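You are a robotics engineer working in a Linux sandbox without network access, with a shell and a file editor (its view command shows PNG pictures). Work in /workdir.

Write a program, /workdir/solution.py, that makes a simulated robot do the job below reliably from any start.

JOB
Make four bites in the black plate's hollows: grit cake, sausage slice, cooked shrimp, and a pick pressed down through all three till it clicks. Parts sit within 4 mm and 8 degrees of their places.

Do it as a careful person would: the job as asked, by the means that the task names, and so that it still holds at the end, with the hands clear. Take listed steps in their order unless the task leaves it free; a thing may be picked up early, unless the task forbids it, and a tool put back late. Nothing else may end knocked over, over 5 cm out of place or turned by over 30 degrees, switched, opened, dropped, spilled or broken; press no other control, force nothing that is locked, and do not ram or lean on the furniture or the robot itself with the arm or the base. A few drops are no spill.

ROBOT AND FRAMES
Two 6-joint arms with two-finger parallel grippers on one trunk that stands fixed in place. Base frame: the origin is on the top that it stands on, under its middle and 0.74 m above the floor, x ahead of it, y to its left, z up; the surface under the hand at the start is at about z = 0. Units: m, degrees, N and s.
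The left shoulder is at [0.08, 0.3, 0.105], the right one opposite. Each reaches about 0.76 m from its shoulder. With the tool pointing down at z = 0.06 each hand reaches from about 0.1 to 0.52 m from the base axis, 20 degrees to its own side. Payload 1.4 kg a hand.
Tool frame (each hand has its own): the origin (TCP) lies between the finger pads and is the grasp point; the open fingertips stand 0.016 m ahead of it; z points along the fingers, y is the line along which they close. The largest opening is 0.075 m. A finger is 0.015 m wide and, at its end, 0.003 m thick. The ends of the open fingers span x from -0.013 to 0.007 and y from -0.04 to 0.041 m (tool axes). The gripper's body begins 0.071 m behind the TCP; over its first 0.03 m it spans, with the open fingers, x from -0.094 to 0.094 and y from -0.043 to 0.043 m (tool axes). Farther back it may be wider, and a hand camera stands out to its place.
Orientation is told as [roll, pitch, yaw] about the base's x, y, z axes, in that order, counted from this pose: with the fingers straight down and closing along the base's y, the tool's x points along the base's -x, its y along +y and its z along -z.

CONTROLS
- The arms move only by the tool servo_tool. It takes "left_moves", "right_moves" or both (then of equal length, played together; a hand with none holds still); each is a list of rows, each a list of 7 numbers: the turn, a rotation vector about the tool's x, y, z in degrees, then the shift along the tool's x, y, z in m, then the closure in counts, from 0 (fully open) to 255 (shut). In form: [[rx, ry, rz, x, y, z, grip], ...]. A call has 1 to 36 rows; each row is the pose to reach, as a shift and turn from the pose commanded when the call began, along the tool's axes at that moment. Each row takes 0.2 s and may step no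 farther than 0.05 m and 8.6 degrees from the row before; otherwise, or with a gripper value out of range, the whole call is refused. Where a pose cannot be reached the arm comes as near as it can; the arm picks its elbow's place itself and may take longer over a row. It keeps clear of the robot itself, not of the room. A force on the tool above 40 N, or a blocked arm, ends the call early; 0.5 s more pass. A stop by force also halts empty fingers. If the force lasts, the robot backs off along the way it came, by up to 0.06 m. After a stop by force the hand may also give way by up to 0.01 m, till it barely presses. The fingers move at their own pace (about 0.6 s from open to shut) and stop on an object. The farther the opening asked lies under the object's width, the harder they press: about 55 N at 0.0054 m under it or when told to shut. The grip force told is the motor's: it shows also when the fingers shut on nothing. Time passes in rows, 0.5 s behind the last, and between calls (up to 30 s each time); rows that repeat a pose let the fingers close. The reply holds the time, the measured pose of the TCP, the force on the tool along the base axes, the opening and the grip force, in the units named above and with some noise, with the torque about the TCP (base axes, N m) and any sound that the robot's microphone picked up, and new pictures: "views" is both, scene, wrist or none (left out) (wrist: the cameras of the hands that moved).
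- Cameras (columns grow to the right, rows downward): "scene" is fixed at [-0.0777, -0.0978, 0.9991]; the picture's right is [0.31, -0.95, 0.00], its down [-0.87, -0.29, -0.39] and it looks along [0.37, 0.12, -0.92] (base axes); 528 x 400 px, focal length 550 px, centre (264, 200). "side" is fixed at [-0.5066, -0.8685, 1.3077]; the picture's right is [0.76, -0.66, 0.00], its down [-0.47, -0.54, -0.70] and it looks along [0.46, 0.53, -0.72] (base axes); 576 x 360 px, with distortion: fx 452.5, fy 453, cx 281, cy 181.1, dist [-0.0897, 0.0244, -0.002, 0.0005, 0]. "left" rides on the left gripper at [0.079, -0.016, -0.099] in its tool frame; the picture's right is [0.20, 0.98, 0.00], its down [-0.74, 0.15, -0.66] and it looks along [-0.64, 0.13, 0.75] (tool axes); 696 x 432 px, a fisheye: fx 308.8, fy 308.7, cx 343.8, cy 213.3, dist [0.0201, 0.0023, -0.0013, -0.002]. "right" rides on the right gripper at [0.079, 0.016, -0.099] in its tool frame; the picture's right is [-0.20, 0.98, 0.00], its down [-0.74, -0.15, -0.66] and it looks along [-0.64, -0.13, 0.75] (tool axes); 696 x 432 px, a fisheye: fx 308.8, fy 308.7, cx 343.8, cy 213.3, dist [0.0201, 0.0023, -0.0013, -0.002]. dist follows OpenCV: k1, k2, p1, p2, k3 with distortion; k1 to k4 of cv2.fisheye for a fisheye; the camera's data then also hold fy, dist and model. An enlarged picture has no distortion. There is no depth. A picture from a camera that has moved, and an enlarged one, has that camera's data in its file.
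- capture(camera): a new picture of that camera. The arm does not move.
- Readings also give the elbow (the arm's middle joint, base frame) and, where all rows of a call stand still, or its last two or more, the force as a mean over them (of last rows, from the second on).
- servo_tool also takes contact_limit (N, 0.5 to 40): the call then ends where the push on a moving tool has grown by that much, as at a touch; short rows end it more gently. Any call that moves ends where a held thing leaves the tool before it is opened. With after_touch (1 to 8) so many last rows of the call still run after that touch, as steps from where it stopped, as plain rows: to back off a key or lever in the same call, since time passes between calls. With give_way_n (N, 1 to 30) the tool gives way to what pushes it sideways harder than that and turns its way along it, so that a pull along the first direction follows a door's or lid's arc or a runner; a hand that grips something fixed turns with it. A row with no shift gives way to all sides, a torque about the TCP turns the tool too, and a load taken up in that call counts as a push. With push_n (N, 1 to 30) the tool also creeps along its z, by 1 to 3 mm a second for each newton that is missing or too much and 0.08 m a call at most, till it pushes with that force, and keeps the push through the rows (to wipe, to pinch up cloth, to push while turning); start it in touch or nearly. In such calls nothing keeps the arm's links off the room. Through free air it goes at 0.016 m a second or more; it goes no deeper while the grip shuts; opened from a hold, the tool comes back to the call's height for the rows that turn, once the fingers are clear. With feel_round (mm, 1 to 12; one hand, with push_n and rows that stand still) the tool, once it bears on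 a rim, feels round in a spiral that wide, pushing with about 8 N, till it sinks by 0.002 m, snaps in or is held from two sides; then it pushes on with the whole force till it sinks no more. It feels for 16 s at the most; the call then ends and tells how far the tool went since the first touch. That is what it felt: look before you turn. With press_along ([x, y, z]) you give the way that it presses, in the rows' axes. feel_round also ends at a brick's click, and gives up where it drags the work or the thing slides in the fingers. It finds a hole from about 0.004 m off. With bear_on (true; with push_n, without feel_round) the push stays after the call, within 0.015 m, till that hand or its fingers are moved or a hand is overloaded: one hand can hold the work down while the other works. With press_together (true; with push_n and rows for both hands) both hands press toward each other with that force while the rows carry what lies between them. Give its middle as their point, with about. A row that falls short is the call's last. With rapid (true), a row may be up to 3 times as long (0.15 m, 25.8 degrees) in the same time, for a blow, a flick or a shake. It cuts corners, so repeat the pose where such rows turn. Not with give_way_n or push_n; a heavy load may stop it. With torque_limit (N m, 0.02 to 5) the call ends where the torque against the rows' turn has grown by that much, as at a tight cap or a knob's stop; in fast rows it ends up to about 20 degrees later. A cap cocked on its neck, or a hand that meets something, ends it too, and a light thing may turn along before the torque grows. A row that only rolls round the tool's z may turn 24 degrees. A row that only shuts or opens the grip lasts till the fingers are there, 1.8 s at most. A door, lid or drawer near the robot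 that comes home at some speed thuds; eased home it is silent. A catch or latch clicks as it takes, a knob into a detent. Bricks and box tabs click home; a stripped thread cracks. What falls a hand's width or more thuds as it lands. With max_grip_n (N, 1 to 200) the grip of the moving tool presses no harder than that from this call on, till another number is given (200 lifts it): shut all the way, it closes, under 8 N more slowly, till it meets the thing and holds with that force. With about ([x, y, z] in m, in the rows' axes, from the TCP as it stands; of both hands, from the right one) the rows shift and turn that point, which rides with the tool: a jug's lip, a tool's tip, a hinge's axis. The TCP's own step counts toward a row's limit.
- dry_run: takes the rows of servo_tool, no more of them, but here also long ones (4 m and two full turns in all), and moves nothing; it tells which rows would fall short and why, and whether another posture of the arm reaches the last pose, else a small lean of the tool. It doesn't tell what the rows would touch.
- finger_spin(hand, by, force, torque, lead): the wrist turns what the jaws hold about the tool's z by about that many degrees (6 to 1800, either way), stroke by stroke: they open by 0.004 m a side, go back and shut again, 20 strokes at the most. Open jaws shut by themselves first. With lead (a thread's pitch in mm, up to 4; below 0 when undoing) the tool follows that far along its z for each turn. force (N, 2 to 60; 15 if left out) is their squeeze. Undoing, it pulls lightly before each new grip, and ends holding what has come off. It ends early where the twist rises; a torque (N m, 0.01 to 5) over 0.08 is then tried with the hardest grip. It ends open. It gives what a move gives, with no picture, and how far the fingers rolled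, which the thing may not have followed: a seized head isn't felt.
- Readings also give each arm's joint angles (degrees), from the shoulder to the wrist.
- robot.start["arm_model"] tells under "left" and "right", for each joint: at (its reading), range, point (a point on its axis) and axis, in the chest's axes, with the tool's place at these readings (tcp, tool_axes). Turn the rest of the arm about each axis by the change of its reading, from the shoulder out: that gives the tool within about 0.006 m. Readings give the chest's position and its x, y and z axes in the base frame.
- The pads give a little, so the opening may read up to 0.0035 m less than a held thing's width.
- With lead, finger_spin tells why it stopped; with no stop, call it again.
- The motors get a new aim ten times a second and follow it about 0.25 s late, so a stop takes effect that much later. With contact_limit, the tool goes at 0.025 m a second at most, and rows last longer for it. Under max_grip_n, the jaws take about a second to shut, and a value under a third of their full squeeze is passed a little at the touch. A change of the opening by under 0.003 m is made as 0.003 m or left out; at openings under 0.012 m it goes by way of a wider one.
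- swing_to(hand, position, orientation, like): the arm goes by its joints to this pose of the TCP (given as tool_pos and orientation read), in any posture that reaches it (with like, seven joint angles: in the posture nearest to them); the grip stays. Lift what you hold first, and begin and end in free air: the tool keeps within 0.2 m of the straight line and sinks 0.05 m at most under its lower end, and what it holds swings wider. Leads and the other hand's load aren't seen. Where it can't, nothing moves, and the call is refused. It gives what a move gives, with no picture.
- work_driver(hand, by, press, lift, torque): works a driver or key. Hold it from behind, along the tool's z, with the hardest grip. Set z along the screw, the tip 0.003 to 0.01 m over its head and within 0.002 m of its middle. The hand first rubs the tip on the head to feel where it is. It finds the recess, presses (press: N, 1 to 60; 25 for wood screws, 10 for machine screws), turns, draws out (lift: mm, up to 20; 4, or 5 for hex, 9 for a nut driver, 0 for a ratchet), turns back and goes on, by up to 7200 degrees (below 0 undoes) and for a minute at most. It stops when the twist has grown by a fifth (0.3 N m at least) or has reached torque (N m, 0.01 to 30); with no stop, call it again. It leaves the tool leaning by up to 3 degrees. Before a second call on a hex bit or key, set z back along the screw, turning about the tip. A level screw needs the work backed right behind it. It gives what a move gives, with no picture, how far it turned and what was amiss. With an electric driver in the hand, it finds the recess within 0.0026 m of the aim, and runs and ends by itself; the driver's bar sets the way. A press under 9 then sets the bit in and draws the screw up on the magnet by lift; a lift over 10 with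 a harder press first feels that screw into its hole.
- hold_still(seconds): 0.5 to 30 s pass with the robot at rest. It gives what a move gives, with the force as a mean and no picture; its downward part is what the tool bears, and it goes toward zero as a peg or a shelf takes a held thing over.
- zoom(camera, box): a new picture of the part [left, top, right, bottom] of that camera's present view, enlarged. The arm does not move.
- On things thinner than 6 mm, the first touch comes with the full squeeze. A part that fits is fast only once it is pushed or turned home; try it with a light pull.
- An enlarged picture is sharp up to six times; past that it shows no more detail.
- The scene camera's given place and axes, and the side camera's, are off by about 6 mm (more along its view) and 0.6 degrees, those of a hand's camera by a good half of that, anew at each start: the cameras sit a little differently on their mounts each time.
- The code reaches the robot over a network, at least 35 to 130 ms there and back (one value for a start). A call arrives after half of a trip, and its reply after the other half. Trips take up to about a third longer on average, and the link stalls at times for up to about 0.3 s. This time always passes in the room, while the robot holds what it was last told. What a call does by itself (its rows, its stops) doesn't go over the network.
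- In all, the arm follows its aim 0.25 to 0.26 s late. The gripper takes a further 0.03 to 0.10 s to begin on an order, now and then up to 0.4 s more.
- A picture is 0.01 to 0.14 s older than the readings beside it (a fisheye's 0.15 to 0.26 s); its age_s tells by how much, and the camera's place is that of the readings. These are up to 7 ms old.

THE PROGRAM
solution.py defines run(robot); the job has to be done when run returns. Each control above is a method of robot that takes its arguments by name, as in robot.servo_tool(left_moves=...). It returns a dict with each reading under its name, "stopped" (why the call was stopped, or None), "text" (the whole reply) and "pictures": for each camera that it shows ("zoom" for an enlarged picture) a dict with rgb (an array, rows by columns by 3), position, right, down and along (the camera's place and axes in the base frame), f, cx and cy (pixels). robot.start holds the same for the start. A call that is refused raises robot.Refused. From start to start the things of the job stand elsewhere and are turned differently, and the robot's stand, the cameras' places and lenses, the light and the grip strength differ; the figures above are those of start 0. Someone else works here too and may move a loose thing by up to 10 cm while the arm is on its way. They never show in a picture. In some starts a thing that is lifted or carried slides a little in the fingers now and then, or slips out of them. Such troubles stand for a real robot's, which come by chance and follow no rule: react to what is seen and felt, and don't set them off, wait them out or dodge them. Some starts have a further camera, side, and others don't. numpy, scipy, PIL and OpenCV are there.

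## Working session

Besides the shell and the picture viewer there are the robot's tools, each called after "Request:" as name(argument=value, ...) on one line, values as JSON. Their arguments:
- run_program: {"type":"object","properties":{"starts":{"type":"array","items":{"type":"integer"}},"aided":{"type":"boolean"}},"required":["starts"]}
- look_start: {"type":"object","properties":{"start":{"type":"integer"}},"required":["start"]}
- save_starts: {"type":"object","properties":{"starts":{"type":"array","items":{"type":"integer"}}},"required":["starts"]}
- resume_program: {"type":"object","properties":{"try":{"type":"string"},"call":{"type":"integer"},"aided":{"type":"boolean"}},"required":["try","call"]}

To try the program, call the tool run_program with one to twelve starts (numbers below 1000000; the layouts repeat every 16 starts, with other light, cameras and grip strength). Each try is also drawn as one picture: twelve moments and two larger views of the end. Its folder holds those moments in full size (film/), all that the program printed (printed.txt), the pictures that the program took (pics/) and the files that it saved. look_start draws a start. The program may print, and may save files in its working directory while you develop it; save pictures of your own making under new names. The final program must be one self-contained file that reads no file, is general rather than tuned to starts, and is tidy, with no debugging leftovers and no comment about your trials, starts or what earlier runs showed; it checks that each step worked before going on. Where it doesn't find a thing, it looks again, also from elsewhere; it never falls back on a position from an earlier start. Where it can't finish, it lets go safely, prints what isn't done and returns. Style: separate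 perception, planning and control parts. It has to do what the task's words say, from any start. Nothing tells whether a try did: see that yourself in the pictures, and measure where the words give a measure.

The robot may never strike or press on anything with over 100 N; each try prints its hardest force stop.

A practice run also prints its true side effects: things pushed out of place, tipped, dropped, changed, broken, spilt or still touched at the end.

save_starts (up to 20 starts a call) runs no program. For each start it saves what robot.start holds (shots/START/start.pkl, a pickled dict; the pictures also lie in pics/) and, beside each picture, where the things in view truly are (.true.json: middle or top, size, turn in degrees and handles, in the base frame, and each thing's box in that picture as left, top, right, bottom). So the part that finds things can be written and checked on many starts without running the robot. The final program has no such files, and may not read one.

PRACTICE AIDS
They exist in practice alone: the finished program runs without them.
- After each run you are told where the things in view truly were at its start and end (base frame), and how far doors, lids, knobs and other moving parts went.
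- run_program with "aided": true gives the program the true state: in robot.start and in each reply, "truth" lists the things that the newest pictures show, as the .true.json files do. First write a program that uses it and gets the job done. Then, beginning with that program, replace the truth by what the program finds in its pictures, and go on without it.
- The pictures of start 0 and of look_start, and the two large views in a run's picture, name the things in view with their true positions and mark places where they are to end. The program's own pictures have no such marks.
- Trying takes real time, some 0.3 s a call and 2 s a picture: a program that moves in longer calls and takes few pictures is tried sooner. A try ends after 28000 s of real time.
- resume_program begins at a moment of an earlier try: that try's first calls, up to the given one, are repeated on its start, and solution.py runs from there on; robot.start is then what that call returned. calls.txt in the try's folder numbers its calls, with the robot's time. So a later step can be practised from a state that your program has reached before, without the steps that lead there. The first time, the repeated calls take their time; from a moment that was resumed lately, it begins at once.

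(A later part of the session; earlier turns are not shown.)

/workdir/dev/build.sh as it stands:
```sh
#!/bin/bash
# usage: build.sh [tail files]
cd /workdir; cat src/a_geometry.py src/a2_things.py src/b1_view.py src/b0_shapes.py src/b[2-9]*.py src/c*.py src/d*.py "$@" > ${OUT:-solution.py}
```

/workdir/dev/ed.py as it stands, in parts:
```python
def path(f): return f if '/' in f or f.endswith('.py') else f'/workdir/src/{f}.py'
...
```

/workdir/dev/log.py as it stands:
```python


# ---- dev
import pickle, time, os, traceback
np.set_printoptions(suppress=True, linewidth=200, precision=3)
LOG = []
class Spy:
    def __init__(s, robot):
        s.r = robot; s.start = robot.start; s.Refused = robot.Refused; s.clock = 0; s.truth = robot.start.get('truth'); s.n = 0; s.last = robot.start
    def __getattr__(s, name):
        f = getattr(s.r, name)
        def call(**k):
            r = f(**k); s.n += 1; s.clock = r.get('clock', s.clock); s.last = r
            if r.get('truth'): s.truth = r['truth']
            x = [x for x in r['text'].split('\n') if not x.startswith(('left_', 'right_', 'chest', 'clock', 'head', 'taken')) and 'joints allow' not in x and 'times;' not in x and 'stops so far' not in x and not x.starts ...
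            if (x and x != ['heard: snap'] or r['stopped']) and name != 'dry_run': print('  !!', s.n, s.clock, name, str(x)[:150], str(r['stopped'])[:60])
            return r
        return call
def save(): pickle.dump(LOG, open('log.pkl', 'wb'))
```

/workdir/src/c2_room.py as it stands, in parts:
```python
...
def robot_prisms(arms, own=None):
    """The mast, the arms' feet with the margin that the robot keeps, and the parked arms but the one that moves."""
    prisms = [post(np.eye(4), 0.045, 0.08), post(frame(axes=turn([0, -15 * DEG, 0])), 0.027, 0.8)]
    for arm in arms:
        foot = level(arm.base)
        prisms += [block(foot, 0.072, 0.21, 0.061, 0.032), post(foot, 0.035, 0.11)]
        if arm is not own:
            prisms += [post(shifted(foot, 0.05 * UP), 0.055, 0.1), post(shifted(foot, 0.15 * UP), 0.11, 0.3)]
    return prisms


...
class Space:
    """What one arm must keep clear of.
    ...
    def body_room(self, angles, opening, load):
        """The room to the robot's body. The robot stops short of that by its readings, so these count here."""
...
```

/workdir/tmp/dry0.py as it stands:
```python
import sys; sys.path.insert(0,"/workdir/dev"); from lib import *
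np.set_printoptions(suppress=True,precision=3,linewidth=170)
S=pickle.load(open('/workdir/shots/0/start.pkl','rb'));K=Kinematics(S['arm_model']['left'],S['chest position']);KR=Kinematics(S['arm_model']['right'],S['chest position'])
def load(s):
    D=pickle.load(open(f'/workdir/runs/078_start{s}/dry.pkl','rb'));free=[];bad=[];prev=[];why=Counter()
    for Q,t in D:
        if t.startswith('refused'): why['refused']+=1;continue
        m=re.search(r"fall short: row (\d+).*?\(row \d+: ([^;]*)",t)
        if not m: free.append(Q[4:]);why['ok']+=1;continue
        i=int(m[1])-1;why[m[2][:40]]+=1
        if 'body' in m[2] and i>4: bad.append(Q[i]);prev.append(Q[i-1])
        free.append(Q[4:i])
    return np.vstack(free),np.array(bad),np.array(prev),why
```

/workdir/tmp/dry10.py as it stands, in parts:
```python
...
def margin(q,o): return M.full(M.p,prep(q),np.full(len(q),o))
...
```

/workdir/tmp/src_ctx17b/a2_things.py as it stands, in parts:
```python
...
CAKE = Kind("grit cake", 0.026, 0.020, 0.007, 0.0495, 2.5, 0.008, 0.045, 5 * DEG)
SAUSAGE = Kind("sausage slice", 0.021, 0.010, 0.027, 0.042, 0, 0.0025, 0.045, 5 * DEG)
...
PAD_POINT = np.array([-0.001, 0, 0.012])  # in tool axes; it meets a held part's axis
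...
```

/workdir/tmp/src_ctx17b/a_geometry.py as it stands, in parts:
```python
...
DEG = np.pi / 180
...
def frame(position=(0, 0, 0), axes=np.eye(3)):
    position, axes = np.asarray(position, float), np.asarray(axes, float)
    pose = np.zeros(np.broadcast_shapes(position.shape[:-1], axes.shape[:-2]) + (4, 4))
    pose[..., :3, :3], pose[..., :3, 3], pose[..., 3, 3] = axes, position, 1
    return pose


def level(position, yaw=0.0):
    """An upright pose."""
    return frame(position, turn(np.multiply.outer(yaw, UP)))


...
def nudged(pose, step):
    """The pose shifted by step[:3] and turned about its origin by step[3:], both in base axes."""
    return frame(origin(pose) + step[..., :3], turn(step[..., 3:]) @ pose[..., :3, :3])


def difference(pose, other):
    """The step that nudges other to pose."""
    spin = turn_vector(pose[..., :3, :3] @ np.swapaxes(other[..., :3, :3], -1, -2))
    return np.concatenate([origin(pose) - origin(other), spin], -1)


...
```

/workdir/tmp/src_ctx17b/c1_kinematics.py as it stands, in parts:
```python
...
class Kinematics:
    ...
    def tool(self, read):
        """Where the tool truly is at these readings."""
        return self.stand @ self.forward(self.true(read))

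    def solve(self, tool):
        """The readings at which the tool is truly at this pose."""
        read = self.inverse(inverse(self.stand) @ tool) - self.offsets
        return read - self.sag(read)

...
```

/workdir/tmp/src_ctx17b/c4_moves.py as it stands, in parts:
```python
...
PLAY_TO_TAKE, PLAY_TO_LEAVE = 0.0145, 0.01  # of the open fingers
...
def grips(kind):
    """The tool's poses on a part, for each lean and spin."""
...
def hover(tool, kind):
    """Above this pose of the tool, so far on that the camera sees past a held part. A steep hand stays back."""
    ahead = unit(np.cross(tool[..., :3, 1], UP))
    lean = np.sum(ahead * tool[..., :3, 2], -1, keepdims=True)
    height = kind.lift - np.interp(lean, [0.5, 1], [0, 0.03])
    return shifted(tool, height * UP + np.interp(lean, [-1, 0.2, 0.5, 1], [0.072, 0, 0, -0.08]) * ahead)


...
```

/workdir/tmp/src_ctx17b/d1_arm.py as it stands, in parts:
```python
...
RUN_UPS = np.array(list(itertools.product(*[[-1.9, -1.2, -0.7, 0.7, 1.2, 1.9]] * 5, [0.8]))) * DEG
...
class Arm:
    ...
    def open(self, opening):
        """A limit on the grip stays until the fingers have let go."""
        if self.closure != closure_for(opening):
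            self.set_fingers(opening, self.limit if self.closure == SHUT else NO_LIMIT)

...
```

```bash
cd /workdir && sed -i 's/post(np.eye(4), 0.045, 0.08)/post(np.eye(4), 0.05, 0.08)/' src/c2_room.py && cat > tmp/ru.py <<'EOF'
exec(open('/workdir/tmp/dry0.py').read())
sp=Space(K,[],robot_prisms([KR,K],K),None,[],0.2)
for q in ([-156,-7,130,78,-14,24],[34,-28,134,73,-1,-39],[15,-7,130,75,12,-33],[6,-1,130,76,16,-33],[-123,-8,123,72,5,-32]):
    goal=np.array(q)*DEG;spot=frame(PAD_POINT)
    motion=difference(K.tool(goal+1e-5*np.eye(6))@spot,K.tool(goal)@spot).T/1e-5
    moves=RUN_UPS@motion[:3].T;c=np.linalg.norm(moves[:,:2],axis=1)+0.3*abs(moves[:,2]-0.007);o=np.argsort(c)[:60]
    r=sp.body_room(goal+RUN_UPS[o],0.0565,())*25;print(q,'room %.1f'%(sp.body_room(goal[None],0.0565,())[0]*25))
    best=-99
    for i,x in zip(o,r):
        if x>best: best=x;print('    crit %.1f room %.1f'%(c[i]*1e3,x),RUN_UPS[i]/DEG,(moves[i]*1e3).round(1))
EOF
python tmp/ru.py
```

```text
[-156, -7, 130, 78, -14, 24] room 8.4
    crit 0.6 room 7.2 [-1.2 -0.7 -1.2  1.9  0.7  0.8] [-0.3 -0.   6. ]
    crit 0.8 room 7.3 [ 1.9  1.9 -1.2  1.9 -0.7  0.8] [-0.1  0.1  4.7]
    crit 1.3 room 10.2 [-1.2  1.9 -1.9  1.9  0.7  0.8] [-0.6 -0.1  4.4]
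[34, -28, 134, 73, -1, -39] room 5.4
    crit 0.3 room 3.6 [-1.9 -0.7 -1.2  1.9  1.2  0.8] [ 0.  -0.3  7. ]
    crit 0.6 room 6.7 [ 1.2  0.7 -1.9  1.9 -0.7  0.8] [ 0.4 -0.1  6.7]
    crit 0.7 room 6.9 [ 1.9  0.7 -1.9  1.9 -1.2  0.8] [ 0.3 -0.4  6.5]
[15, -7, 130, 75, 12, -33] room 14.8
    crit 0.3 room 12.4 [-1.9 -0.7 -0.7  1.9  1.2  0.8] [0.2 0.2 6.9]
    crit 0.7 room 14.5 [-1.9  1.2 -1.2  1.9  1.2  0.8] [0.2 0.2 5.4]
    crit 1.1 room 14.5 [ 1.9  1.2 -1.9  1.9 -0.7  0.8] [-0.1  0.4  4.8]
    crit 1.9 room 14.8 [-0.7  1.9 -1.2  1.2  0.7  0.8] [0.2 0.6 2.7]
[6, -1, 130, 76, 16, -33] room 12.0
    crit 0.5 room 10.4 [-1.2 -0.7 -0.7  1.9  0.7  0.8] [ 0.4 -0.   6.7]
    crit 0.5 room 12.0 [ 1.9 -1.2 -1.2  1.9 -0.7  0.8] [-0.2  0.1  6.1]
    crit 0.9 room 12.2 [-1.2  1.2 -1.2  1.9  0.7  0.8] [ 0.3 -0.   5.3]
    crit 1.0 room 13.5 [ 1.9  1.2 -1.9  1.9 -0.7  0.8] [0.2 0.1 4.5]
    crit 1.6 room 14.2 [ 1.9  0.7 -1.9  1.9 -0.7  0.8] [1.  0.2 5. ]
[-123, -8, 123, 72, 5, -32] room 15.5
    crit 0.5 room 10.5 [ 1.2 -1.2 -1.2  1.9 -0.7  0.8] [ 0.2 -0.2  7.8]
    crit 0.7 room 11.0 [ 1.2 -1.2 -0.7  1.2 -0.7  0.8] [ 0.3 -0.1  5.5]
    crit 0.8 room 20.8 [-1.2 -1.9 -0.7  1.9  1.2  0.8] [0.1 0.1 9.1]
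    crit 1.1 room 23.2 [-1.9 -1.2 -0.7  1.9  1.9  0.8] [0.7 0.4 8.1]
    crit 1.3 room 23.3 [-1.9 -1.9 -0.7  1.9  1.9  0.8] [ 0.1 -0.5  9.6]
```

```bash
cd /workdir && cat > tmp/ru2.py <<'EOF'
exec(open('/workdir/tmp/dry0.py').read())
sp=Space(K,[],robot_prisms([KR,K],K),None,[],0.2)
print(sp.body_room(np.array([[-156,-7,126,86,-14,24]])*DEG,0.056,())*25)
for kind,xy in [(SAUSAGE,(0.132,0.38)),(SAUSAGE,(-0.029,0.32)),(CAKE,(0.065,0.146)),(CAKE,(0.014,0.16)),(SAUSAGE,(0.007,0.095)),(SAUSAGE,(0.158,0.228))]:
    T=(level([*xy,0])@grips(kind)).reshape(-1,4,4);H=hover(T,kind)
    Q=np.array([K.solve(nudged(T,s*difference(H,T))) for s in np.linspace(0,1,7)]);ok=(K.margin(Q)>3*DEG).all(0)
    R=np.array([sp.body_room(q[ok],kind.width+PLAY_TO_TAKE,())*25 for q in Q]);e=np.minimum(R[0],R[-1]);m=(e>5)
    loss=np.minimum(e,25)-np.minimum(R.min(0),25);loss2=np.minimum(np.minimum(e,R[3]),25)-np.minimum(R.min(0),25)
    print(kind.name,xy,m.sum(),'loss',np.percentile(loss[m],[50,75,90,100]),np.percentile(loss2[m],[90,100]))
    i=np.flatnonzero(m)[loss[m].argmax()];print('   ',R[:,i].round(),(Q[0][ok][i]/DEG).round())
EOF
python tmp/ru2.py; awk '$1>=328 && $1<=340' runs/079_start15/trace.txt | cut -c1-150
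```

```text
[3.306]
sausage slice (0.132, 0.38) 93 loss [0.   0.   0.   3.36] [0.    1.791]
    [7. 5. 4. 3. 4. 5. 7.] [ -9.  -1. 134.  74.  24. -28.]
sausage slice (-0.029, 0.32) 48 loss [0. 0. 0. 0.] [0. 0.]
    [21. 24. 26. 29. 32. 35. 38.] [-169.   17.  118.   84.   -9.   11.]
grit cake (0.065, 0.146) 103 loss [0.    0.    0.    2.354] [0.    2.231]
    [10.  8.  7.  7.  9. 14. 20.] [-124.   10.  119.   78.   22.  -36.]
grit cake (0.014, 0.16) 106 loss [0.    0.    0.    3.103] [0.   1.07]
    [ 7.  5.  4.  4.  4.  8. 14.] [-80.  16. 113.  84. -16.  32.]
sausage slice (0.007, 0.095) 198 loss [0.    0.    1.007 5.64 ] [0.    2.203]
    [24. 20. 18. 17. 17. 19. 22.] [-118.  -45.  149.   36.   24.   37.]
sausage slice (0.158, 0.228) 225 loss [0.    0.287 2.85  7.495] [0.35  1.358]
    [8. 4. 1. 0. 1. 4. 8.] [ 24.  -6. 138.  72. -26.  45.]
329 343   measure saus [-0.019 0.326 -0.001] d [0.9 -0.8 -0.3 0.0] sup 0.80 cand 0.92 vs true [-1.3 2.1 -0.4] tilt 0
329 343 LEFT LOOSE sausage slice 0 [-148.5 -205.5 -0.4] 
330 343   BARRED left 1 of 3 [-166 -11 132 78 -12 27] 0.056
330 343 NOWAY the left arm would meet the robot's body
330 343 MOVE sausage slice left [-0.019 0.326 -0.001] -> 0 cost 3.6 lean 28
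333 347   measure saus [-0.019 0.326 -0.001] d [-0.3 -0.4 -0.3 0.0] sup 0.84 cand 0.92 vs true [-1.0 1.7 -0.7] tilt 0
333 347 LEFT LOOSE sausage slice 0 [-148.1 -205.8 -0.7] 
335 349 SETBACK the left arm stopped: out of reach
336 349   take aim [0.2 0.2 -0.2 -0.1 -0.1 -0.1]
337 349   BARRED left 0 of 4 [-156 -7 126 86 -14 24] 0.056
```

```bash
cd /workdir && dev/build.sh dev/log.py dev/trace.py && python -c "
import sys; sys.path.insert(0,'dev'); from lib import *" && cp -r src tmp/src_ctx18a && awk 'length>120' src/*.py | wc -l
```

```text
0
```

Request:
run_program(starts=[27,59,43,123,139,155,15,31,95,97,99,101], aided=true)

```text
start 27: the program ran to its end; ended at 831 s after 555 calls; force stops 0; side effects: none; picture: runs/081_start27/film.png
truly, at the start (base frame, m): long stoneware plate middle [0.297, -0.121, 0.006], turned -91.0 degrees; grit cake middle [0.072, 0.121, 0.01], turned 5.0 degrees; sausage slice middle [0.257, 0.2, 0.005], turned 128.0 degrees; cooked shrimp middle [0.474, 0.054, 0.011], turned -89.0 degrees; grit cake middle [0.465, 0.225, 0.01], turned -17.0 degrees; sausage slice middle [0.363, 0.315, 0.005], turned -137.0 degrees; cooked shrimp middle [0.462, -0.023, 0.011], turned 1.0 degrees; grit cake middle [0.188, -0.139, 0.01], turned -38.0 degrees; sausage slice middle [0.132, -0.38, 0.005], turned 30.0 degrees; cooked shrimp middle [0.449, -0.099, 0.011], turned 116.0 degrees; grit cake middle [0.169, 0.206, 0.01], turned 176.0 degrees; sausage slice middle [0.43, -0.505, 0.005], turned 161.0 degrees; cooked shrimp middle [0.435, -0.176, 0.011], turned -169.0 degrees; bamboo pick middle [0.243, -0.406, 0.044], turned -88.0 degrees; bamboo pick middle [0.289, -0.404, 0.044], turned -88.0 degrees; bamboo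 pick middle [0.335, -0.403, 0.044], turned -88.0 degrees
truly, at the end (base frame, m): long stoneware plate middle [0.297, -0.121, 0.006], turned -91.0 degrees; grit cake middle [0.299, -0.082, 0.017], turned 2.0 degrees; sausage slice middle [0.298, -0.081, 0.032], turned 89.0 degrees; cooked shrimp middle [0.301, -0.006, 0.044], turned 29.0 degrees; grit cake middle [0.296, -0.161, 0.017], turned -66.0 degrees; sausage slice middle [0.301, -0.005, 0.032], turned -149.0 degrees; cooked shrimp middle [0.295, -0.239, 0.044], turned 27.0 degrees; grit cake middle [0.294, -0.238, 0.017], turned -74.0 degrees; sausage slice middle [0.294, -0.238, 0.032], turned 92.0 degrees; cooked shrimp middle [0.296, -0.16, 0.044], turned 26.0 degrees; grit cake middle [0.301, -0.004, 0.017], turned 139.0 degrees; sausage slice middle [0.296, -0.16, 0.032], turned -147.0 degrees; cooked shrimp middle [0.298, -0.082, 0.044], turned 27.0 degrees; bamboo pick middle [0.301, -0.004, 0.05], turned -9.0 degrees; bamboo pick middle [0.294, -0.238, 0.05], turned -50.0 degrees; bamboo pick middle [0.299, -0.082, 0.05], turned -33.0 degrees
  !! 211 308.7 servo_tool [] stopped in row 3 (left hand): the held thing left the tool; 
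  !! 340 514.8 servo_tool [] stopped in row 3 (right hand): the held thing left the tool;
  !! 434 648.2 servo_tool [] stopped in row 3 (right hand): the held thing left the tool;
Bite 1: done.
Bite 2: done.
Bite 3: done.
Bite 4: done.
calls 555 clock 827.8 real 1146 cpu 43

start 59: the program ran to its end; ended at 892 s after 594 calls; force stops 0; side effects: none; picture: runs/081_start59/film.png
truly, at the start (base frame, m): long stoneware plate middle [0.297, -0.121, 0.006], turned -91.0 degrees; grit cake middle [0.072, 0.121, 0.01], turned 5.0 degrees; sausage slice middle [0.257, 0.2, 0.005], turned 128.0 degrees; cooked shrimp middle [0.474, 0.054, 0.011], turned -89.0 degrees; grit cake middle [0.465, 0.225, 0.01], turned -17.0 degrees; sausage slice middle [0.363, 0.315, 0.005], turned -137.0 degrees; cooked shrimp middle [0.462, -0.023, 0.011], turned 1.0 degrees; grit cake middle [0.188, -0.139, 0.01], turned -38.0 degrees; sausage slice middle [0.132, -0.38, 0.005], turned 30.0 degrees; cooked shrimp middle [0.449, -0.099, 0.011], turned 116.0 degrees; grit cake middle [0.169, 0.206, 0.01], turned 176.0 degrees; sausage slice middle [0.43, -0.505, 0.005], turned 161.0 degrees; cooked shrimp middle [0.435, -0.176, 0.011], turned -169.0 degrees; bamboo pick middle [0.243, -0.406, 0.044], turned -88.0 degrees; bamboo pick middle [0.289, -0.404, 0.044], turned -88.0 degrees; bamboo pick middle [0.335, -0.403, 0.044], turned -88.0 degrees
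truly, at the end (base frame, m): long stoneware plate middle [0.297, -0.121, 0.006], turned -91.0 degrees; grit cake middle [0.299, -0.083, 0.017], turned 3.0 degrees; sausage slice middle [0.299, -0.083, 0.032], turned 91.0 degrees; cooked shrimp middle [0.3, -0.006, 0.044], turned 29.0 degrees; grit cake middle [0.297, -0.16, 0.017], turned -67.0 degrees; sausage slice middle [0.3, -0.004, 0.032], turned -144.0 degrees; cooked shrimp middle [0.295, -0.24, 0.044], turned 27.0 degrees; grit cake middle [0.295, -0.239, 0.017], turned -74.0 degrees; sausage slice middle [0.294, -0.239, 0.032], turned 92.0 degrees; cooked shrimp middle [0.297, -0.161, 0.044], turned 30.0 degrees; grit cake middle [0.3, -0.004, 0.017], turned 136.0 degrees; sausage slice middle [0.298, -0.16, 0.032], turned -143.0 degrees; cooked shrimp middle [0.299, -0.083, 0.044], turned 28.0 degrees; bamboo pick middle [0.297, -0.16, 0.05], turned -25.0 degrees; bamboo pick middle [0.295, -0.239, 0.05], turned -50.0 degrees; bamboo pick middle [0.299, -0.083, 0.05], turned -31.0 degrees
  !! 240 346.9 servo_tool [] stopped in row 3 (left hand): the held thing left the tool; 
  !! 414 624.5 servo_tool [] stopped in row 3 (right hand): the held thing left the tool;
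  !! 440 659.4 servo_tool [] stopped in row 3 (right hand): the held thing left the tool;
Bite 1: done.
Bite 2: done.
Bite 3: done.
Bite 4: done.
calls 594 clock 888.6 real 1182 cpu 48

start 43: the program ran to its end; ended at 895 s after 608 calls; force stops 0; side effects: none; picture: runs/081_start43/film.png
truly, at the start (base frame, m): long stoneware plate middle [0.297, -0.121, 0.006], turned -91.0 degrees; grit cake middle [0.072, 0.121, 0.01], turned 5.0 degrees; sausage slice middle [0.257, 0.2, 0.005], turned 128.0 degrees; cooked shrimp middle [0.474, 0.054, 0.011], turned -89.0 degrees; grit cake middle [0.465, 0.225, 0.01], turned -17.0 degrees; sausage slice middle [0.363, 0.315, 0.005], turned -137.0 degrees; cooked shrimp middle [0.462, -0.023, 0.011], turned 1.0 degrees; grit cake middle [0.188, -0.139, 0.01], turned -38.0 degrees; sausage slice middle [0.132, -0.38, 0.005], turned 30.0 degrees; cooked shrimp middle [0.449, -0.099, 0.011], turned 116.0 degrees; grit cake middle [0.169, 0.206, 0.01], turned 176.0 degrees; sausage slice middle [0.43, -0.505, 0.005], turned 161.0 degrees; cooked shrimp middle [0.435, -0.176, 0.011], turned -169.0 degrees; bamboo pick middle [0.243, -0.406, 0.044], turned -88.0 degrees; bamboo pick middle [0.289, -0.404, 0.044], turned -88.0 degrees; bamboo pick middle [0.335, -0.403, 0.044], turned -88.0 degrees
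truly, at the end (base frame, m): long stoneware plate middle [0.297, -0.121, 0.006], turned -91.0 degrees; grit cake middle [0.299, -0.003, 0.017], turned 18.0 degrees; sausage slice middle [0.299, -0.003, 0.032], turned 41.0 degrees; cooked shrimp middle [0.3, -0.005, 0.044], turned 28.0 degrees; grit cake middle [0.298, -0.16, 0.017], turned -70.0 degrees; sausage slice middle [0.3, -0.083, 0.032], turned -155.0 degrees; cooked shrimp middle [0.293, -0.24, 0.044], turned 28.0 degrees; grit cake middle [0.294, -0.239, 0.017], turned -72.0 degrees; sausage slice middle [0.294, -0.239, 0.032], turned 98.0 degrees; cooked shrimp middle [0.298, -0.159, 0.044], turned 27.0 degrees; grit cake middle [0.299, -0.083, 0.017], turned -6.0 degrees; sausage slice middle [0.299, -0.159, 0.032], turned -178.0 degrees; cooked shrimp middle [0.299, -0.084, 0.044], turned 27.0 degrees; bamboo pick middle [0.299, -0.003, 0.05], turned -5.0 degrees; bamboo pick middle [0.298, -0.16, 0.05], turned -40.0 degrees; bamboo pick middle [0.299, -0.083, 0.05], turned -25.0 degrees
  !! 215 312.7 servo_tool [] stopped in row 3 (left hand): the held thing left the tool; 
Setback: a sausage slice is no longer where it was.
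  !! 336 494.8 servo_tool [] stopped in row 3 (left hand): the held thing left the tool; 
  !! 446 651.3 servo_tool [] stopped in row 3 (right hand): the held thing left the tool;
  !! 480 697.1 servo_tool [] stopped in row 3 (right hand): the held thing left the tool;
Bite 1: done.
Bite 2: done.
Bite 3: done.
Bite 4: done.
calls 608 clock 891.6 real 1229 cpu 61

start 123: the program ran to its end; ended at 797 s after 537 calls; force stops 0; side effects: none; picture: runs/081_start123/film.png
truly, at the start (base frame, m): long stoneware plate middle [0.297, -0.121, 0.006], turned -91.0 degrees; grit cake middle [0.072, 0.121, 0.01], turned 5.0 degrees; sausage slice middle [0.257, 0.2, 0.005], turned 128.0 degrees; cooked shrimp middle [0.474, 0.054, 0.011], turned -89.0 degrees; grit cake middle [0.465, 0.225, 0.01], turned -17.0 degrees; sausage slice middle [0.363, 0.315, 0.005], turned -137.0 degrees; cooked shrimp middle [0.462, -0.023, 0.011], turned 1.0 degrees; grit cake middle [0.188, -0.139, 0.01], turned -38.0 degrees; sausage slice middle [0.132, -0.38, 0.005], turned 30.0 degrees; cooked shrimp middle [0.449, -0.099, 0.011], turned 116.0 degrees; grit cake middle [0.169, 0.206, 0.01], turned 176.0 degrees; sausage slice middle [0.43, -0.505, 0.005], turned 161.0 degrees; cooked shrimp middle [0.435, -0.176, 0.011], turned -169.0 degrees; bamboo pick middle [0.243, -0.406, 0.044], turned -88.0 degrees; bamboo pick middle [0.289, -0.404, 0.044], turned -88.0 degrees; bamboo pick middle [0.335, -0.403, 0.044], turned -88.0 degrees
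truly, at the end (base frame, m): long stoneware plate middle [0.297, -0.121, 0.006], turned -91.0 degrees; grit cake middle [0.299, -0.082, 0.017], turned 2.0 degrees; sausage slice middle [0.299, -0.082, 0.032], turned 89.0 degrees; cooked shrimp middle [0.3, -0.005, 0.044], turned 27.0 degrees; grit cake middle [0.297, -0.162, 0.017], turned -65.0 degrees; sausage slice middle [0.3, -0.003, 0.032], turned -169.0 degrees; cooked shrimp middle [0.296, -0.239, 0.044], turned 27.0 degrees; grit cake middle [0.295, -0.238, 0.017], turned -74.0 degrees; sausage slice middle [0.295, -0.238, 0.032], turned 88.0 degrees; cooked shrimp middle [0.299, -0.163, 0.044], turned 27.0 degrees; grit cake middle [0.3, -0.004, 0.017], turned 128.0 degrees; sausage slice middle [0.298, -0.163, 0.032], turned -146.0 degrees; cooked shrimp middle [0.299, -0.082, 0.044], turned 26.0 degrees; bamboo pick middle [0.3, -0.004, 0.05], turned 0.0 degrees; bamboo pick middle [0.299, -0.082, 0.05], turned -26.0 degrees; bamboo pick middle [0.297, -0.162, 0.05], turned -48.0 degrees
  !! 334 501.6 servo_tool [] stopped in row 3 (right hand): the held thing left the tool;
  !! 388 576.1 servo_tool [] stopped in row 3 (right hand): the held thing left the tool;
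Bite 1: done.
Bite 2: done.
Bite 3: done.
Bite 4: done.
calls 537 clock 793.8 real 1070 cpu 49

start 139: the program ran to its end; ended at 1103 s after 792 calls; force stops 0; side effects: none; picture: runs/081_start139/film.png
truly, at the start (base frame, m): long stoneware plate middle [0.297, -0.121, 0.006], turned -91.0 degrees; grit cake middle [0.072, 0.121, 0.01], turned 5.0 degrees; sausage slice middle [0.257, 0.2, 0.005], turned 128.0 degrees; cooked shrimp middle [0.474, 0.054, 0.011], turned -89.0 degrees; grit cake middle [0.465, 0.225, 0.01], turned -17.0 degrees; sausage slice middle [0.363, 0.315, 0.005], turned -137.0 degrees; cooked shrimp middle [0.462, -0.023, 0.011], turned 1.0 degrees; grit cake middle [0.188, -0.139, 0.01], turned -38.0 degrees; sausage slice middle [0.132, -0.38, 0.005], turned 30.0 degrees; cooked shrimp middle [0.449, -0.099, 0.011], turned 116.0 degrees; grit cake middle [0.169, 0.206, 0.01], turned 176.0 degrees; sausage slice middle [0.43, -0.505, 0.005], turned 161.0 degrees; cooked shrimp middle [0.435, -0.176, 0.011], turned -169.0 degrees; bamboo pick middle [0.243, -0.406, 0.044], turned -88.0 degrees; bamboo pick middle [0.289, -0.404, 0.044], turned -88.0 degrees; bamboo pick middle [0.335, -0.403, 0.044], turned -88.0 degrees
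truly, at the end (base frame, m): long stoneware plate middle [0.297, -0.121, 0.006], turned -91.0 degrees; grit cake middle [0.298, -0.083, 0.017], turned 3.0 degrees; sausage slice middle [0.298, -0.083, 0.032], turned 2.0 degrees; cooked shrimp middle [0.298, -0.083, 0.044], turned 28.0 degrees; grit cake middle [0.297, -0.16, 0.017], turned -64.0 degrees; sausage slice middle [0.3, -0.005, 0.032], turned -143.0 degrees; cooked shrimp middle [0.296, -0.16, 0.044], turned 28.0 degrees; grit cake middle [0.295, -0.239, 0.017], turned -75.0 degrees; sausage slice middle [0.295, -0.239, 0.032], turned 87.0 degrees; cooked shrimp middle [0.296, -0.238, 0.044], turned 28.0 degrees; grit cake middle [0.3, -0.004, 0.017], turned 129.0 degrees; sausage slice middle [0.297, -0.16, 0.032], turned -146.0 degrees; cooked shrimp middle [0.3, -0.004, 0.044], turned 28.0 degrees; bamboo pick middle [0.3, -0.004, 0.05], turned -4.0 degrees; bamboo pick middle [0.295, -0.239, 0.05], turned -49.0 degrees; bamboo pick middle [0.297, -0.16, 0.05], turned -40.0 degrees
  !! 238 341.4 servo_tool [] stopped in row 3 (right hand): the held thing left the tool;
  !! 350 513.6 servo_tool [] stopped in row 6 (left hand): the held thing left the tool; 
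Setback: the left arm stopped: stopped in row 6 (left hand): the held thing left the tool; the commanded pose is now the measured one.
  !! 353 515.0 servo_tool [] stopped in row 1 (left hand): the held thing left the tool; 
Setback: the left arm stopped: stopped in row 1 (left hand): the held thing left the tool; the commanded pose is now the measured one.
  !! 354 516.2 swing_to ['stopped (left hand): the held thing left the tool; the commanded pose is now the measured one'] stopped (left hand): the held thing left the tool; the comma
  !! 356 517.3 servo_tool [] stopped in row 2 (left hand): the held thing left the tool; 
Setback: the left arm stopped: stopped in row 2 (left hand): the held thing left the tool; the commanded pose is now the measured one.
  !! 474 659.0 servo_tool [] stopped in row 2 (right hand): the held thing left the tool;
Setback: the right arm stopped: stopped in row 2 (right hand): the held thing left the tool; the commanded pose is now the measured one.
  !! 488 679.0 servo_tool [] stopped in row 7 (right hand): the held thing left the tool;
Setback: the right arm stopped: stopped in row 7 (right hand): the held thing left the tool; the commanded pose is now the measured one.
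  !! 499 693.0 servo_tool [] stopped in row 7 (right hand): the held thing left the tool;
Setback: the right arm stopped: stopped in row 7 (right hand): the held thing left the tool; the commanded pose is now the measured one.
  !! 604 835.5 servo_tool [] stopped in row 3 (left hand): the held thing left the tool; 
  !! 675 944.2 servo_tool [] stopped in row 3 (right hand): the held thing left the tool;
Bite 1: done.
Bite 2: done.
Bite 3: done.
Bite 4: done.
calls 792 clock 1099.4 real 1378 cpu 64

start 155: the program ran to its end; ended at 890 s after 596 calls; force stops 0; side effects: none; picture: runs/081_start155/film.png
truly, at the start (base frame, m): long stoneware plate middle [0.297, -0.121, 0.006], turned -91.0 degrees; grit cake middle [0.072, 0.121, 0.01], turned 5.0 degrees; sausage slice middle [0.257, 0.2, 0.005], turned 128.0 degrees; cooked shrimp middle [0.474, 0.054, 0.011], turned -89.0 degrees; grit cake middle [0.465, 0.225, 0.01], turned -17.0 degrees; sausage slice middle [0.363, 0.315, 0.005], turned -137.0 degrees; cooked shrimp middle [0.462, -0.023, 0.011], turned 1.0 degrees; grit cake middle [0.188, -0.139, 0.01], turned -38.0 degrees; sausage slice middle [0.132, -0.38, 0.005], turned 30.0 degrees; cooked shrimp middle [0.449, -0.099, 0.011], turned 116.0 degrees; grit cake middle [0.169, 0.206, 0.01], turned 176.0 degrees; sausage slice middle [0.43, -0.505, 0.005], turned 161.0 degrees; cooked shrimp middle [0.435, -0.176, 0.011], turned -169.0 degrees; bamboo pick middle [0.243, -0.406, 0.044], turned -88.0 degrees; bamboo pick middle [0.289, -0.404, 0.044], turned -88.0 degrees; bamboo pick middle [0.335, -0.403, 0.044], turned -88.0 degrees
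truly, at the end (base frame, m): long stoneware plate middle [0.297, -0.121, 0.006], turned -91.0 degrees; grit cake middle [0.3, -0.083, 0.017], turned 2.0 degrees; sausage slice middle [0.3, -0.083, 0.032], turned 90.0 degrees; cooked shrimp middle [0.299, -0.006, 0.044], turned 29.0 degrees; grit cake middle [0.296, -0.161, 0.017], turned -71.0 degrees; sausage slice middle [0.299, -0.005, 0.032], turned -150.0 degrees; cooked shrimp middle [0.295, -0.239, 0.044], turned 26.0 degrees; grit cake middle [0.296, -0.239, 0.017], turned -75.0 degrees; sausage slice middle [0.295, -0.238, 0.032], turned 91.0 degrees; cooked shrimp middle [0.296, -0.161, 0.044], turned 27.0 degrees; grit cake middle [0.3, -0.005, 0.017], turned 128.0 degrees; sausage slice middle [0.296, -0.161, 0.032], turned -142.0 degrees; cooked shrimp middle [0.3, -0.083, 0.044], turned 27.0 degrees; bamboo pick middle [0.3, -0.005, 0.05], turned 4.0 degrees; bamboo pick middle [0.3, -0.083, 0.05], turned -27.0 degrees; bamboo pick middle [0.296, -0.161, 0.05], turned -45.0 degrees
  !! 317 475.9 servo_tool [] stopped in row 3 (right hand): the held thing left the tool;
  !! 352 526.9 servo_tool [] stopped in row 3 (left hand): the held thing left the tool; 
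  !! 411 614.6 servo_tool [] stopped in row 3 (right hand): the held thing left the tool;
Bite 1: done.
Bite 2: done.
Bite 3: done.
Bite 4: done.
calls 596 clock 887.0 real 1184 cpu 47

start 15: the program ran to its end; ended at 985 s after 765 calls; force stops 0; side effects: none; picture: runs/081_start15/film.png
truly, at the start (base frame, m): long stoneware plate middle [0.205, 0.079, 0.006], turned -84.0 degrees; grit cake middle [0.065, 0.465, 0.01], turned -43.0 degrees; sausage slice middle [-0.029, 0.32, 0.005], turned -78.0 degrees; cooked shrimp middle [0.367, 0.249, 0.011], turned -85.0 degrees; grit cake middle [0.238, 0.444, 0.01], turned -86.0 degrees; sausage slice middle [0.563, 0.392, 0.005], turned -164.0 degrees; cooked shrimp middle [0.361, 0.171, 0.011], turned 5.0 degrees; grit cake middle [0.298, 0.357, 0.01], turned 32.0 degrees; sausage slice middle [0.073, 0.116, 0.005], turned -66.0 degrees; cooked shrimp middle [0.354, 0.095, 0.011], turned 120.0 degrees; grit cake middle [0.354, 0.528, 0.01], turned -81.0 degrees; sausage slice middle [0.209, -0.22, 0.005], turned 180.0 degrees; cooked shrimp middle [0.346, 0.017, 0.011], turned -165.0 degrees; bamboo pick middle [0.314, -0.183, 0.044], turned -81.0 degrees; bamboo pick middle [0.36, -0.175, 0.044], turned -81.0 degrees; bamboo pick middle [0.405, -0.168, 0.044], turned -81.0 degrees
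truly, at the end (base frame, m): long stoneware plate middle [0.205, 0.079, 0.006], turned -84.0 degrees; grit cake middle [0.218, -0.037, 0.017], turned 158.0 degrees; sausage slice middle [0.2, 0.117, 0.032], turned -83.0 degrees; cooked shrimp middle [0.21, 0.041, 0.044], turned 36.0 degrees; grit cake middle [0.209, 0.041, 0.017], turned -177.0 degrees; sausage slice middle [0.218, -0.037, 0.032], turned 168.0 degrees; cooked shrimp middle [0.193, 0.195, 0.044], turned 35.0 degrees; grit cake middle [0.2, 0.118, 0.017], turned -3.0 degrees; sausage slice middle [0.193, 0.195, 0.032], turned -25.0 degrees; cooked shrimp middle [0.199, 0.118, 0.044], turned 33.0 degrees; grit cake middle [0.193, 0.194, 0.017], turned -91.0 degrees; sausage slice middle [0.209, 0.042, 0.032], turned -119.0 degrees; cooked shrimp middle [0.218, -0.038, 0.044], turned 35.0 degrees; bamboo pick middle [0.193, 0.194, 0.05], turned -34.0 degrees; bamboo pick middle [0.218, -0.037, 0.05], turned -45.0 degrees; bamboo pick middle [0.209, 0.041, 0.05], turned -38.0 degrees
  !! 358 386.1 servo_tool [] stopped in row 3 (left hand): the held thing left the tool; 
  !! 420 479.2 servo_tool [] stopped in row 3 (right hand): the held thing left the tool;
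  !! 520 631.3 servo_tool [] stopped in row 3 (left hand): the held thing left the tool; 
  !! 552 677.8 servo_tool [] stopped in row 3 (left hand): the held thing left the tool; 
  !! 577 707.2 servo_tool [] stopped in row 3 (left hand): the held thing left the tool; 
  !! 636 798.8 servo_tool [] stopped in row 3 (right hand): the held thing left the tool;
Bite 1: done.
Bite 2: done.
Bite 3: done.
Bite 4: done.
calls 765 clock 981.4 real 1406 cpu 83

start 31: the program ran to its end; ended at 1012 s after 715 calls; force stops 0; side effects: none; picture: runs/081_start31/film.png
truly, at the start (base frame, m): long stoneware plate middle [0.205, 0.079, 0.006], turned -84.0 degrees; grit cake middle [0.065, 0.465, 0.01], turned -43.0 degrees; sausage slice middle [-0.029, 0.32, 0.005], turned -78.0 degrees; cooked shrimp middle [0.367, 0.249, 0.011], turned -85.0 degrees; grit cake middle [0.238, 0.444, 0.01], turned -86.0 degrees; sausage slice middle [0.563, 0.392, 0.005], turned -164.0 degrees; cooked shrimp middle [0.361, 0.171, 0.011], turned 5.0 degrees; grit cake middle [0.298, 0.357, 0.01], turned 32.0 degrees; sausage slice middle [0.073, 0.116, 0.005], turned -66.0 degrees; cooked shrimp middle [0.354, 0.095, 0.011], turned 120.0 degrees; grit cake middle [0.354, 0.528, 0.01], turned -81.0 degrees; sausage slice middle [0.209, -0.22, 0.005], turned 180.0 degrees; cooked shrimp middle [0.346, 0.017, 0.011], turned -165.0 degrees; bamboo pick middle [0.314, -0.183, 0.044], turned -81.0 degrees; bamboo pick middle [0.36, -0.175, 0.044], turned -81.0 degrees; bamboo pick middle [0.405, -0.168, 0.044], turned -81.0 degrees
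truly, at the end (base frame, m): long stoneware plate middle [0.205, 0.079, 0.006], turned -84.0 degrees; grit cake middle [0.201, 0.118, 0.017], turned 170.0 degrees; sausage slice middle [0.201, 0.116, 0.032], turned -84.0 degrees; cooked shrimp middle [0.2, 0.117, 0.044], turned 37.0 degrees; grit cake middle [0.21, 0.041, 0.017], turned 180.0 degrees; sausage slice middle [0.218, -0.037, 0.032], turned 137.0 degrees; cooked shrimp middle [0.193, 0.195, 0.044], turned 36.0 degrees; grit cake middle [0.217, -0.036, 0.017], turned -16.0 degrees; sausage slice middle [0.194, 0.195, 0.032], turned -29.0 degrees; cooked shrimp middle [0.218, -0.037, 0.044], turned 35.0 degrees; grit cake middle [0.194, 0.195, 0.017], turned -85.0 degrees; sausage slice middle [0.21, 0.041, 0.032], turned -119.0 degrees; cooked shrimp middle [0.21, 0.039, 0.044], turned 35.0 degrees; bamboo pick middle [0.194, 0.195, 0.05], turned -30.0 degrees; bamboo pick middle [0.21, 0.041, 0.05], turned -35.0 degrees; bamboo pick middle [0.217, -0.036, 0.05], turned -45.0 degrees
  !! 305 390.7 servo_tool [] stopped in row 3 (left hand): the held thing left the tool; 
  !! 401 543.2 servo_tool [] stopped in row 3 (left hand): the held thing left the tool; 
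  !! 470 648.1 servo_tool [] stopped in row 3 (left hand): the held thing left the tool; 
  !! 501 690.5 servo_tool [] stopped in row 3 (left hand): the held thing left the tool; 
  !! 528 730.7 servo_tool [] stopped in row 3 (left hand): the held thing left the tool; 
  !! 555 769.9 servo_tool [] stopped in row 3 (left hand): the held thing left the tool; 
Bite 1: done.
Bite 2: done.
Bite 3: done.
Bite 4: done.
calls 715 clock 1008.5 real 1397 cpu 78

start 95: the program ran to its end; ended at 923 s after 604 calls; force stops 0; side effects: none; picture: runs/081_start95/film.png
truly, at the start (base frame, m): long stoneware plate middle [0.205, 0.079, 0.006], turned -84.0 degrees; grit cake middle [0.065, 0.465, 0.01], turned -43.0 degrees; sausage slice middle [-0.029, 0.32, 0.005], turned -78.0 degrees; cooked shrimp middle [0.367, 0.249, 0.011], turned -85.0 degrees; grit cake middle [0.238, 0.444, 0.01], turned -86.0 degrees; sausage slice middle [0.563, 0.392, 0.005], turned -164.0 degrees; cooked shrimp middle [0.361, 0.171, 0.011], turned 5.0 degrees; grit cake middle [0.298, 0.357, 0.01], turned 32.0 degrees; sausage slice middle [0.073, 0.116, 0.005], turned -66.0 degrees; cooked shrimp middle [0.354, 0.095, 0.011], turned 120.0 degrees; grit cake middle [0.354, 0.528, 0.01], turned -81.0 degrees; sausage slice middle [0.209, -0.22, 0.005], turned 180.0 degrees; cooked shrimp middle [0.346, 0.017, 0.011], turned -165.0 degrees; bamboo pick middle [0.314, -0.183, 0.044], turned -81.0 degrees; bamboo pick middle [0.36, -0.175, 0.044], turned -81.0 degrees; bamboo pick middle [0.405, -0.168, 0.044], turned -81.0 degrees
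truly, at the end (base frame, m): long stoneware plate middle [0.205, 0.079, 0.006], turned -84.0 degrees; grit cake middle [0.201, 0.119, 0.017], turned -162.0 degrees; sausage slice middle [0.2, 0.118, 0.032], turned -84.0 degrees; cooked shrimp middle [0.21, 0.04, 0.044], turned 35.0 degrees; grit cake middle [0.21, 0.04, 0.017], turned -157.0 degrees; sausage slice middle [0.218, -0.038, 0.032], turned 140.0 degrees; cooked shrimp middle [0.194, 0.193, 0.044], turned 35.0 degrees; grit cake middle [0.218, -0.037, 0.017], turned -88.0 degrees; sausage slice middle [0.192, 0.194, 0.032], turned -32.0 degrees; cooked shrimp middle [0.2, 0.118, 0.044], turned 34.0 degrees; grit cake middle [0.193, 0.194, 0.017], turned -78.0 degrees; sausage slice middle [0.21, 0.04, 0.032], turned -121.0 degrees; cooked shrimp middle [0.218, -0.037, 0.044], turned 35.0 degrees; bamboo pick middle [0.193, 0.194, 0.05], turned -28.0 degrees; bamboo pick middle [0.201, 0.119, 0.05], turned -35.0 degrees; bamboo pick middle [0.218, -0.037, 0.05], turned -43.0 degrees
  !! 354 536.9 servo_tool [] stopped in row 3 (left hand): the held thing left the tool; 
  !! 412 625.9 servo_tool [] stopped in row 3 (right hand): the held thing left the tool;
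  !! 447 684.9 servo_tool [] stopped in row 3 (left hand): the held thing left the tool; 
Bite 1: done.
Bite 2: done.
Bite 3: done.
Bite 4: done.
calls 604 clock 919.7 real 1261 cpu 51

start 97: the program ran to its end; ended at 854 s after 588 calls; force stops 0; side effects: none; picture: runs/081_start97/film.png
truly, at the start (base frame, m): long stoneware plate middle [0.271, -0.075, 0.006], turned -92.0 degrees; grit cake middle [0.065, 0.146, 0.01], turned -45.0 degrees; sausage slice middle [0.392, 0.276, 0.005], turned -129.0 degrees; cooked shrimp middle [0.406, 0.034, 0.011], turned -75.0 degrees; grit cake middle [0.284, 0.254, 0.01], turned 34.0 degrees; sausage slice middle [0.477, 0.253, 0.005], turned -11.0 degrees; cooked shrimp middle [0.415, -0.044, 0.011], turned 15.0 degrees; grit cake middle [0.405, 0.159, 0.01], turned 113.0 degrees; sausage slice middle [0.13, -0.066, 0.005], turned -106.0 degrees; cooked shrimp middle [0.421, -0.12, 0.011], turned 130.0 degrees; grit cake middle [0.137, 0.037, 0.01], turned -50.0 degrees; sausage slice middle [0.137, -0.161, 0.005], turned -157.0 degrees; cooked shrimp middle [0.428, -0.198, 0.011], turned -155.0 degrees; bamboo pick middle [0.245, -0.339, 0.044], turned -98.0 degrees; bamboo pick middle [0.291, -0.345, 0.044], turned -98.0 degrees; bamboo pick middle [0.337, -0.352, 0.044], turned -98.0 degrees
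truly, at the end (base frame, m): long stoneware plate middle [0.271, -0.075, 0.006], turned -92.0 degrees; grit cake middle [0.276, 0.043, 0.017], turned -33.0 degrees; sausage slice middle [0.273, -0.036, 0.032], turned 178.0 degrees; cooked shrimp middle [0.273, -0.037, 0.044], turned 26.0 degrees; grit cake middle [0.273, -0.037, 0.017], turned -14.0 degrees; sausage slice middle [0.275, 0.043, 0.032], turned -61.0 degrees; cooked shrimp middle [0.269, -0.114, 0.044], turned 28.0 degrees; grit cake middle [0.266, -0.193, 0.017], turned 66.0 degrees; sausage slice middle [0.269, -0.114, 0.032], turned -88.0 degrees; cooked shrimp middle [0.267, -0.194, 0.044], turned 26.0 degrees; grit cake middle [0.269, -0.114, 0.017], turned -83.0 degrees; sausage slice middle [0.267, -0.193, 0.032], turned -57.0 degrees; cooked shrimp middle [0.275, 0.043, 0.044], turned 27.0 degrees; bamboo pick middle [0.276, 0.043, 0.05], turned -20.0 degrees; bamboo pick middle [0.273, -0.037, 0.05], turned -38.0 degrees; bamboo pick middle [0.269, -0.114, 0.05], turned -58.0 degrees
  !! 87 127.5 servo_tool [] stopped in row 10 (right hand): the held thing left the tool
Setback: the right arm stopped: stopped in row 10 (right hand): the held thing left the tool; the commanded pose is now the measured one.
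  !! 254 352.2 servo_tool [] stopped in row 3 (right hand): the held thing left the tool;
  !! 348 506.8 servo_tool [] stopped in row 3 (left hand): the held thing left the tool; 
  !! 406 581.6 servo_tool [] stopped in row 3 (left hand): the held thing left the tool; 
  !! 467 674.4 servo_tool [] stopped in row 3 (right hand): the held thing left the tool;
Bite 1: done.
Bite 2: done.
Bite 3: done.
Bite 4: done.
calls 588 clock 850.5 real 1139 cpu 51

start 99: the program ran to its end; ended at 823 s after 570 calls; force stops 0; side effects: none; picture: runs/081_start99/film.png
truly, at the start (base frame, m): long stoneware plate middle [0.197, 0.023, 0.006], turned -87.0 degrees; grit cake middle [0.339, 0.359, 0.01], turned 1.0 degrees; sausage slice middle [0.496, 0.322, 0.005], turned 147.0 degrees; cooked shrimp middle [0.329, 0.157, 0.011], turned -72.0 degrees; grit cake middle [0.189, 0.343, 0.01], turned -121.0 degrees; sausage slice middle [0.187, 0.238, 0.005], turned -35.0 degrees; cooked shrimp middle [0.341, 0.08, 0.011], turned 18.0 degrees; grit cake middle [0.068, 0.135, 0.01], turned -108.0 degrees; sausage slice middle [0.086, 0.049, 0.005], turned -150.0 degrees; cooked shrimp middle [0.35, 0.004, 0.011], turned 133.0 degrees; grit cake middle [0.317, 0.462, 0.01], turned 35.0 degrees; sausage slice middle [0.007, -0.095, 0.005], turned 85.0 degrees; cooked shrimp middle [0.36, -0.074, 0.011], turned -152.0 degrees; bamboo pick middle [0.229, -0.247, 0.044], turned -68.0 degrees; bamboo pick middle [0.272, -0.229, 0.044], turned -68.0 degrees; bamboo pick middle [0.315, -0.212, 0.044], turned -68.0 degrees
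truly, at the end (base frame, m): long stoneware plate middle [0.197, 0.023, 0.006], turned -87.0 degrees; grit cake middle [0.2, -0.015, 0.017], turned -81.0 degrees; sausage slice middle [0.196, 0.064, 0.032], turned 22.0 degrees; cooked shrimp middle [0.196, 0.063, 0.044], turned 32.0 degrees; grit cake middle [0.191, 0.139, 0.017], turned -139.0 degrees; sausage slice middle [0.191, 0.138, 0.032], turned -89.0 degrees; cooked shrimp middle [0.191, 0.138, 0.044], turned 33.0 degrees; grit cake middle [0.204, -0.094, 0.017], turned -124.0 degrees; sausage slice middle [0.2, -0.015, 0.032], turned -33.0 degrees; cooked shrimp middle [0.204, -0.094, 0.044], turned 33.0 degrees; grit cake middle [0.196, 0.063, 0.017], turned 12.0 degrees; sausage slice middle [0.204, -0.093, 0.032], turned -31.0 degrees; cooked shrimp middle [0.201, -0.018, 0.044], turned 32.0 degrees; bamboo pick middle [0.204, -0.094, 0.05], turned -16.0 degrees; bamboo pick middle [0.2, -0.015, 0.05], turned -15.0 degrees; bamboo pick middle [0.196, 0.063, 0.05], turned 25.0 degrees
  !! 216 316.3 servo_tool [] stopped in row 3 (left hand): the held thing left the tool; 
  !! 241 347.2 servo_tool [] stopped in row 3 (left hand): the held thing left the tool; 
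  !! 336 485.7 servo_tool [] stopped in row 3 (right hand): the held thing left the tool;
  !! 371 538.5 servo_tool [] stopped in row 3 (left hand): the held thing left the tool; 
  !! 396 572.0 servo_tool [] stopped in row 3 (left hand): the held thing left the tool; 
  !! 422 606.8 servo_tool [] stopped in row 3 (left hand): the held thing left the tool; 
  !! 455 663.7 servo_tool [] stopped in row 3 (right hand): the held thing left the tool;
Bite 1: done.
Bite 2: done.
Bite 3: done.
Bite 4: done.
calls 570 clock 819.6 real 1113 cpu 69

start 101: the program ran to its end; ended at 853 s after 580 calls; force stops 0; side effects: none; picture: runs/081_start101/film.png
truly, at the start (base frame, m): long stoneware plate middle [0.312, 0.075, 0.006], turned -94.0 degrees; grit cake middle [0.478, 0.521, 0.01], turned 174.0 degrees; sausage slice middle [0.158, 0.228, 0.005], turned -21.0 degrees; cooked shrimp middle [0.438, 0.217, 0.011], turned -80.0 degrees; grit cake middle [0.301, 0.412, 0.01], turned 65.0 degrees; sausage slice middle [0.486, 0.404, 0.005], turned 121.0 degrees; cooked shrimp middle [0.438, 0.14, 0.011], turned 10.0 degrees; grit cake middle [0.398, 0.388, 0.01], turned -44.0 degrees; sausage slice middle [0.202, -0.014, 0.005], turned 130.0 degrees; cooked shrimp middle [0.437, 0.063, 0.011], turned 125.0 degrees; grit cake middle [0.192, 0.356, 0.01], turned 161.0 degrees; sausage slice middle [0.543, -0.212, 0.005], turned -157.0 degrees; cooked shrimp middle [0.436, -0.016, 0.011], turned -160.0 degrees; bamboo pick middle [0.331, -0.147, 0.044], turned -106.0 degrees; bamboo pick middle [0.375, -0.16, 0.044], turned -106.0 degrees; bamboo pick middle [0.419, -0.173, 0.044], turned -106.0 degrees
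truly, at the end (base frame, m): long stoneware plate middle [0.312, 0.075, 0.006], turned -94.0 degrees; grit cake middle [0.305, -0.042, 0.017], turned 145.0 degrees; sausage slice middle [0.322, 0.192, 0.032], turned -47.0 degrees; cooked shrimp middle [0.322, 0.192, 0.044], turned 24.0 degrees; grit cake middle [0.315, 0.114, 0.017], turned 6.0 degrees; sausage slice middle [0.315, 0.115, 0.032], turned 52.0 degrees; cooked shrimp middle [0.311, 0.035, 0.044], turned 26.0 degrees; grit cake middle [0.31, 0.036, 0.017], turned -104.0 degrees; sausage slice middle [0.311, 0.036, 0.032], turned 122.0 degrees; cooked shrimp middle [0.316, 0.115, 0.044], turned 25.0 degrees; grit cake middle [0.321, 0.192, 0.017], turned 34.0 degrees; sausage slice middle [0.304, -0.042, 0.032], turned 78.0 degrees; cooked shrimp middle [0.306, -0.043, 0.044], turned 25.0 degrees; bamboo pick middle [0.321, 0.192, 0.05], turned -41.0 degrees; bamboo pick middle [0.315, 0.114, 0.05], turned -73.0 degrees; bamboo pick middle [0.305, -0.042, 0.05], turned -87.0 degrees
  !! 394 576.1 servo_tool [] stopped in row 3 (left hand): the held thing left the tool; 
  !! 421 611.8 servo_tool [] stopped in row 3 (left hand): the held thing left the tool; 
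  !! 453 663.3 servo_tool [] stopped in row 3 (right hand): the held thing left the tool;
Bite 1: done.
Bite 2: done.
Bite 3: done.
Bite 4: done.
calls 580 clock 849.6 real 1162 cpu 53
```

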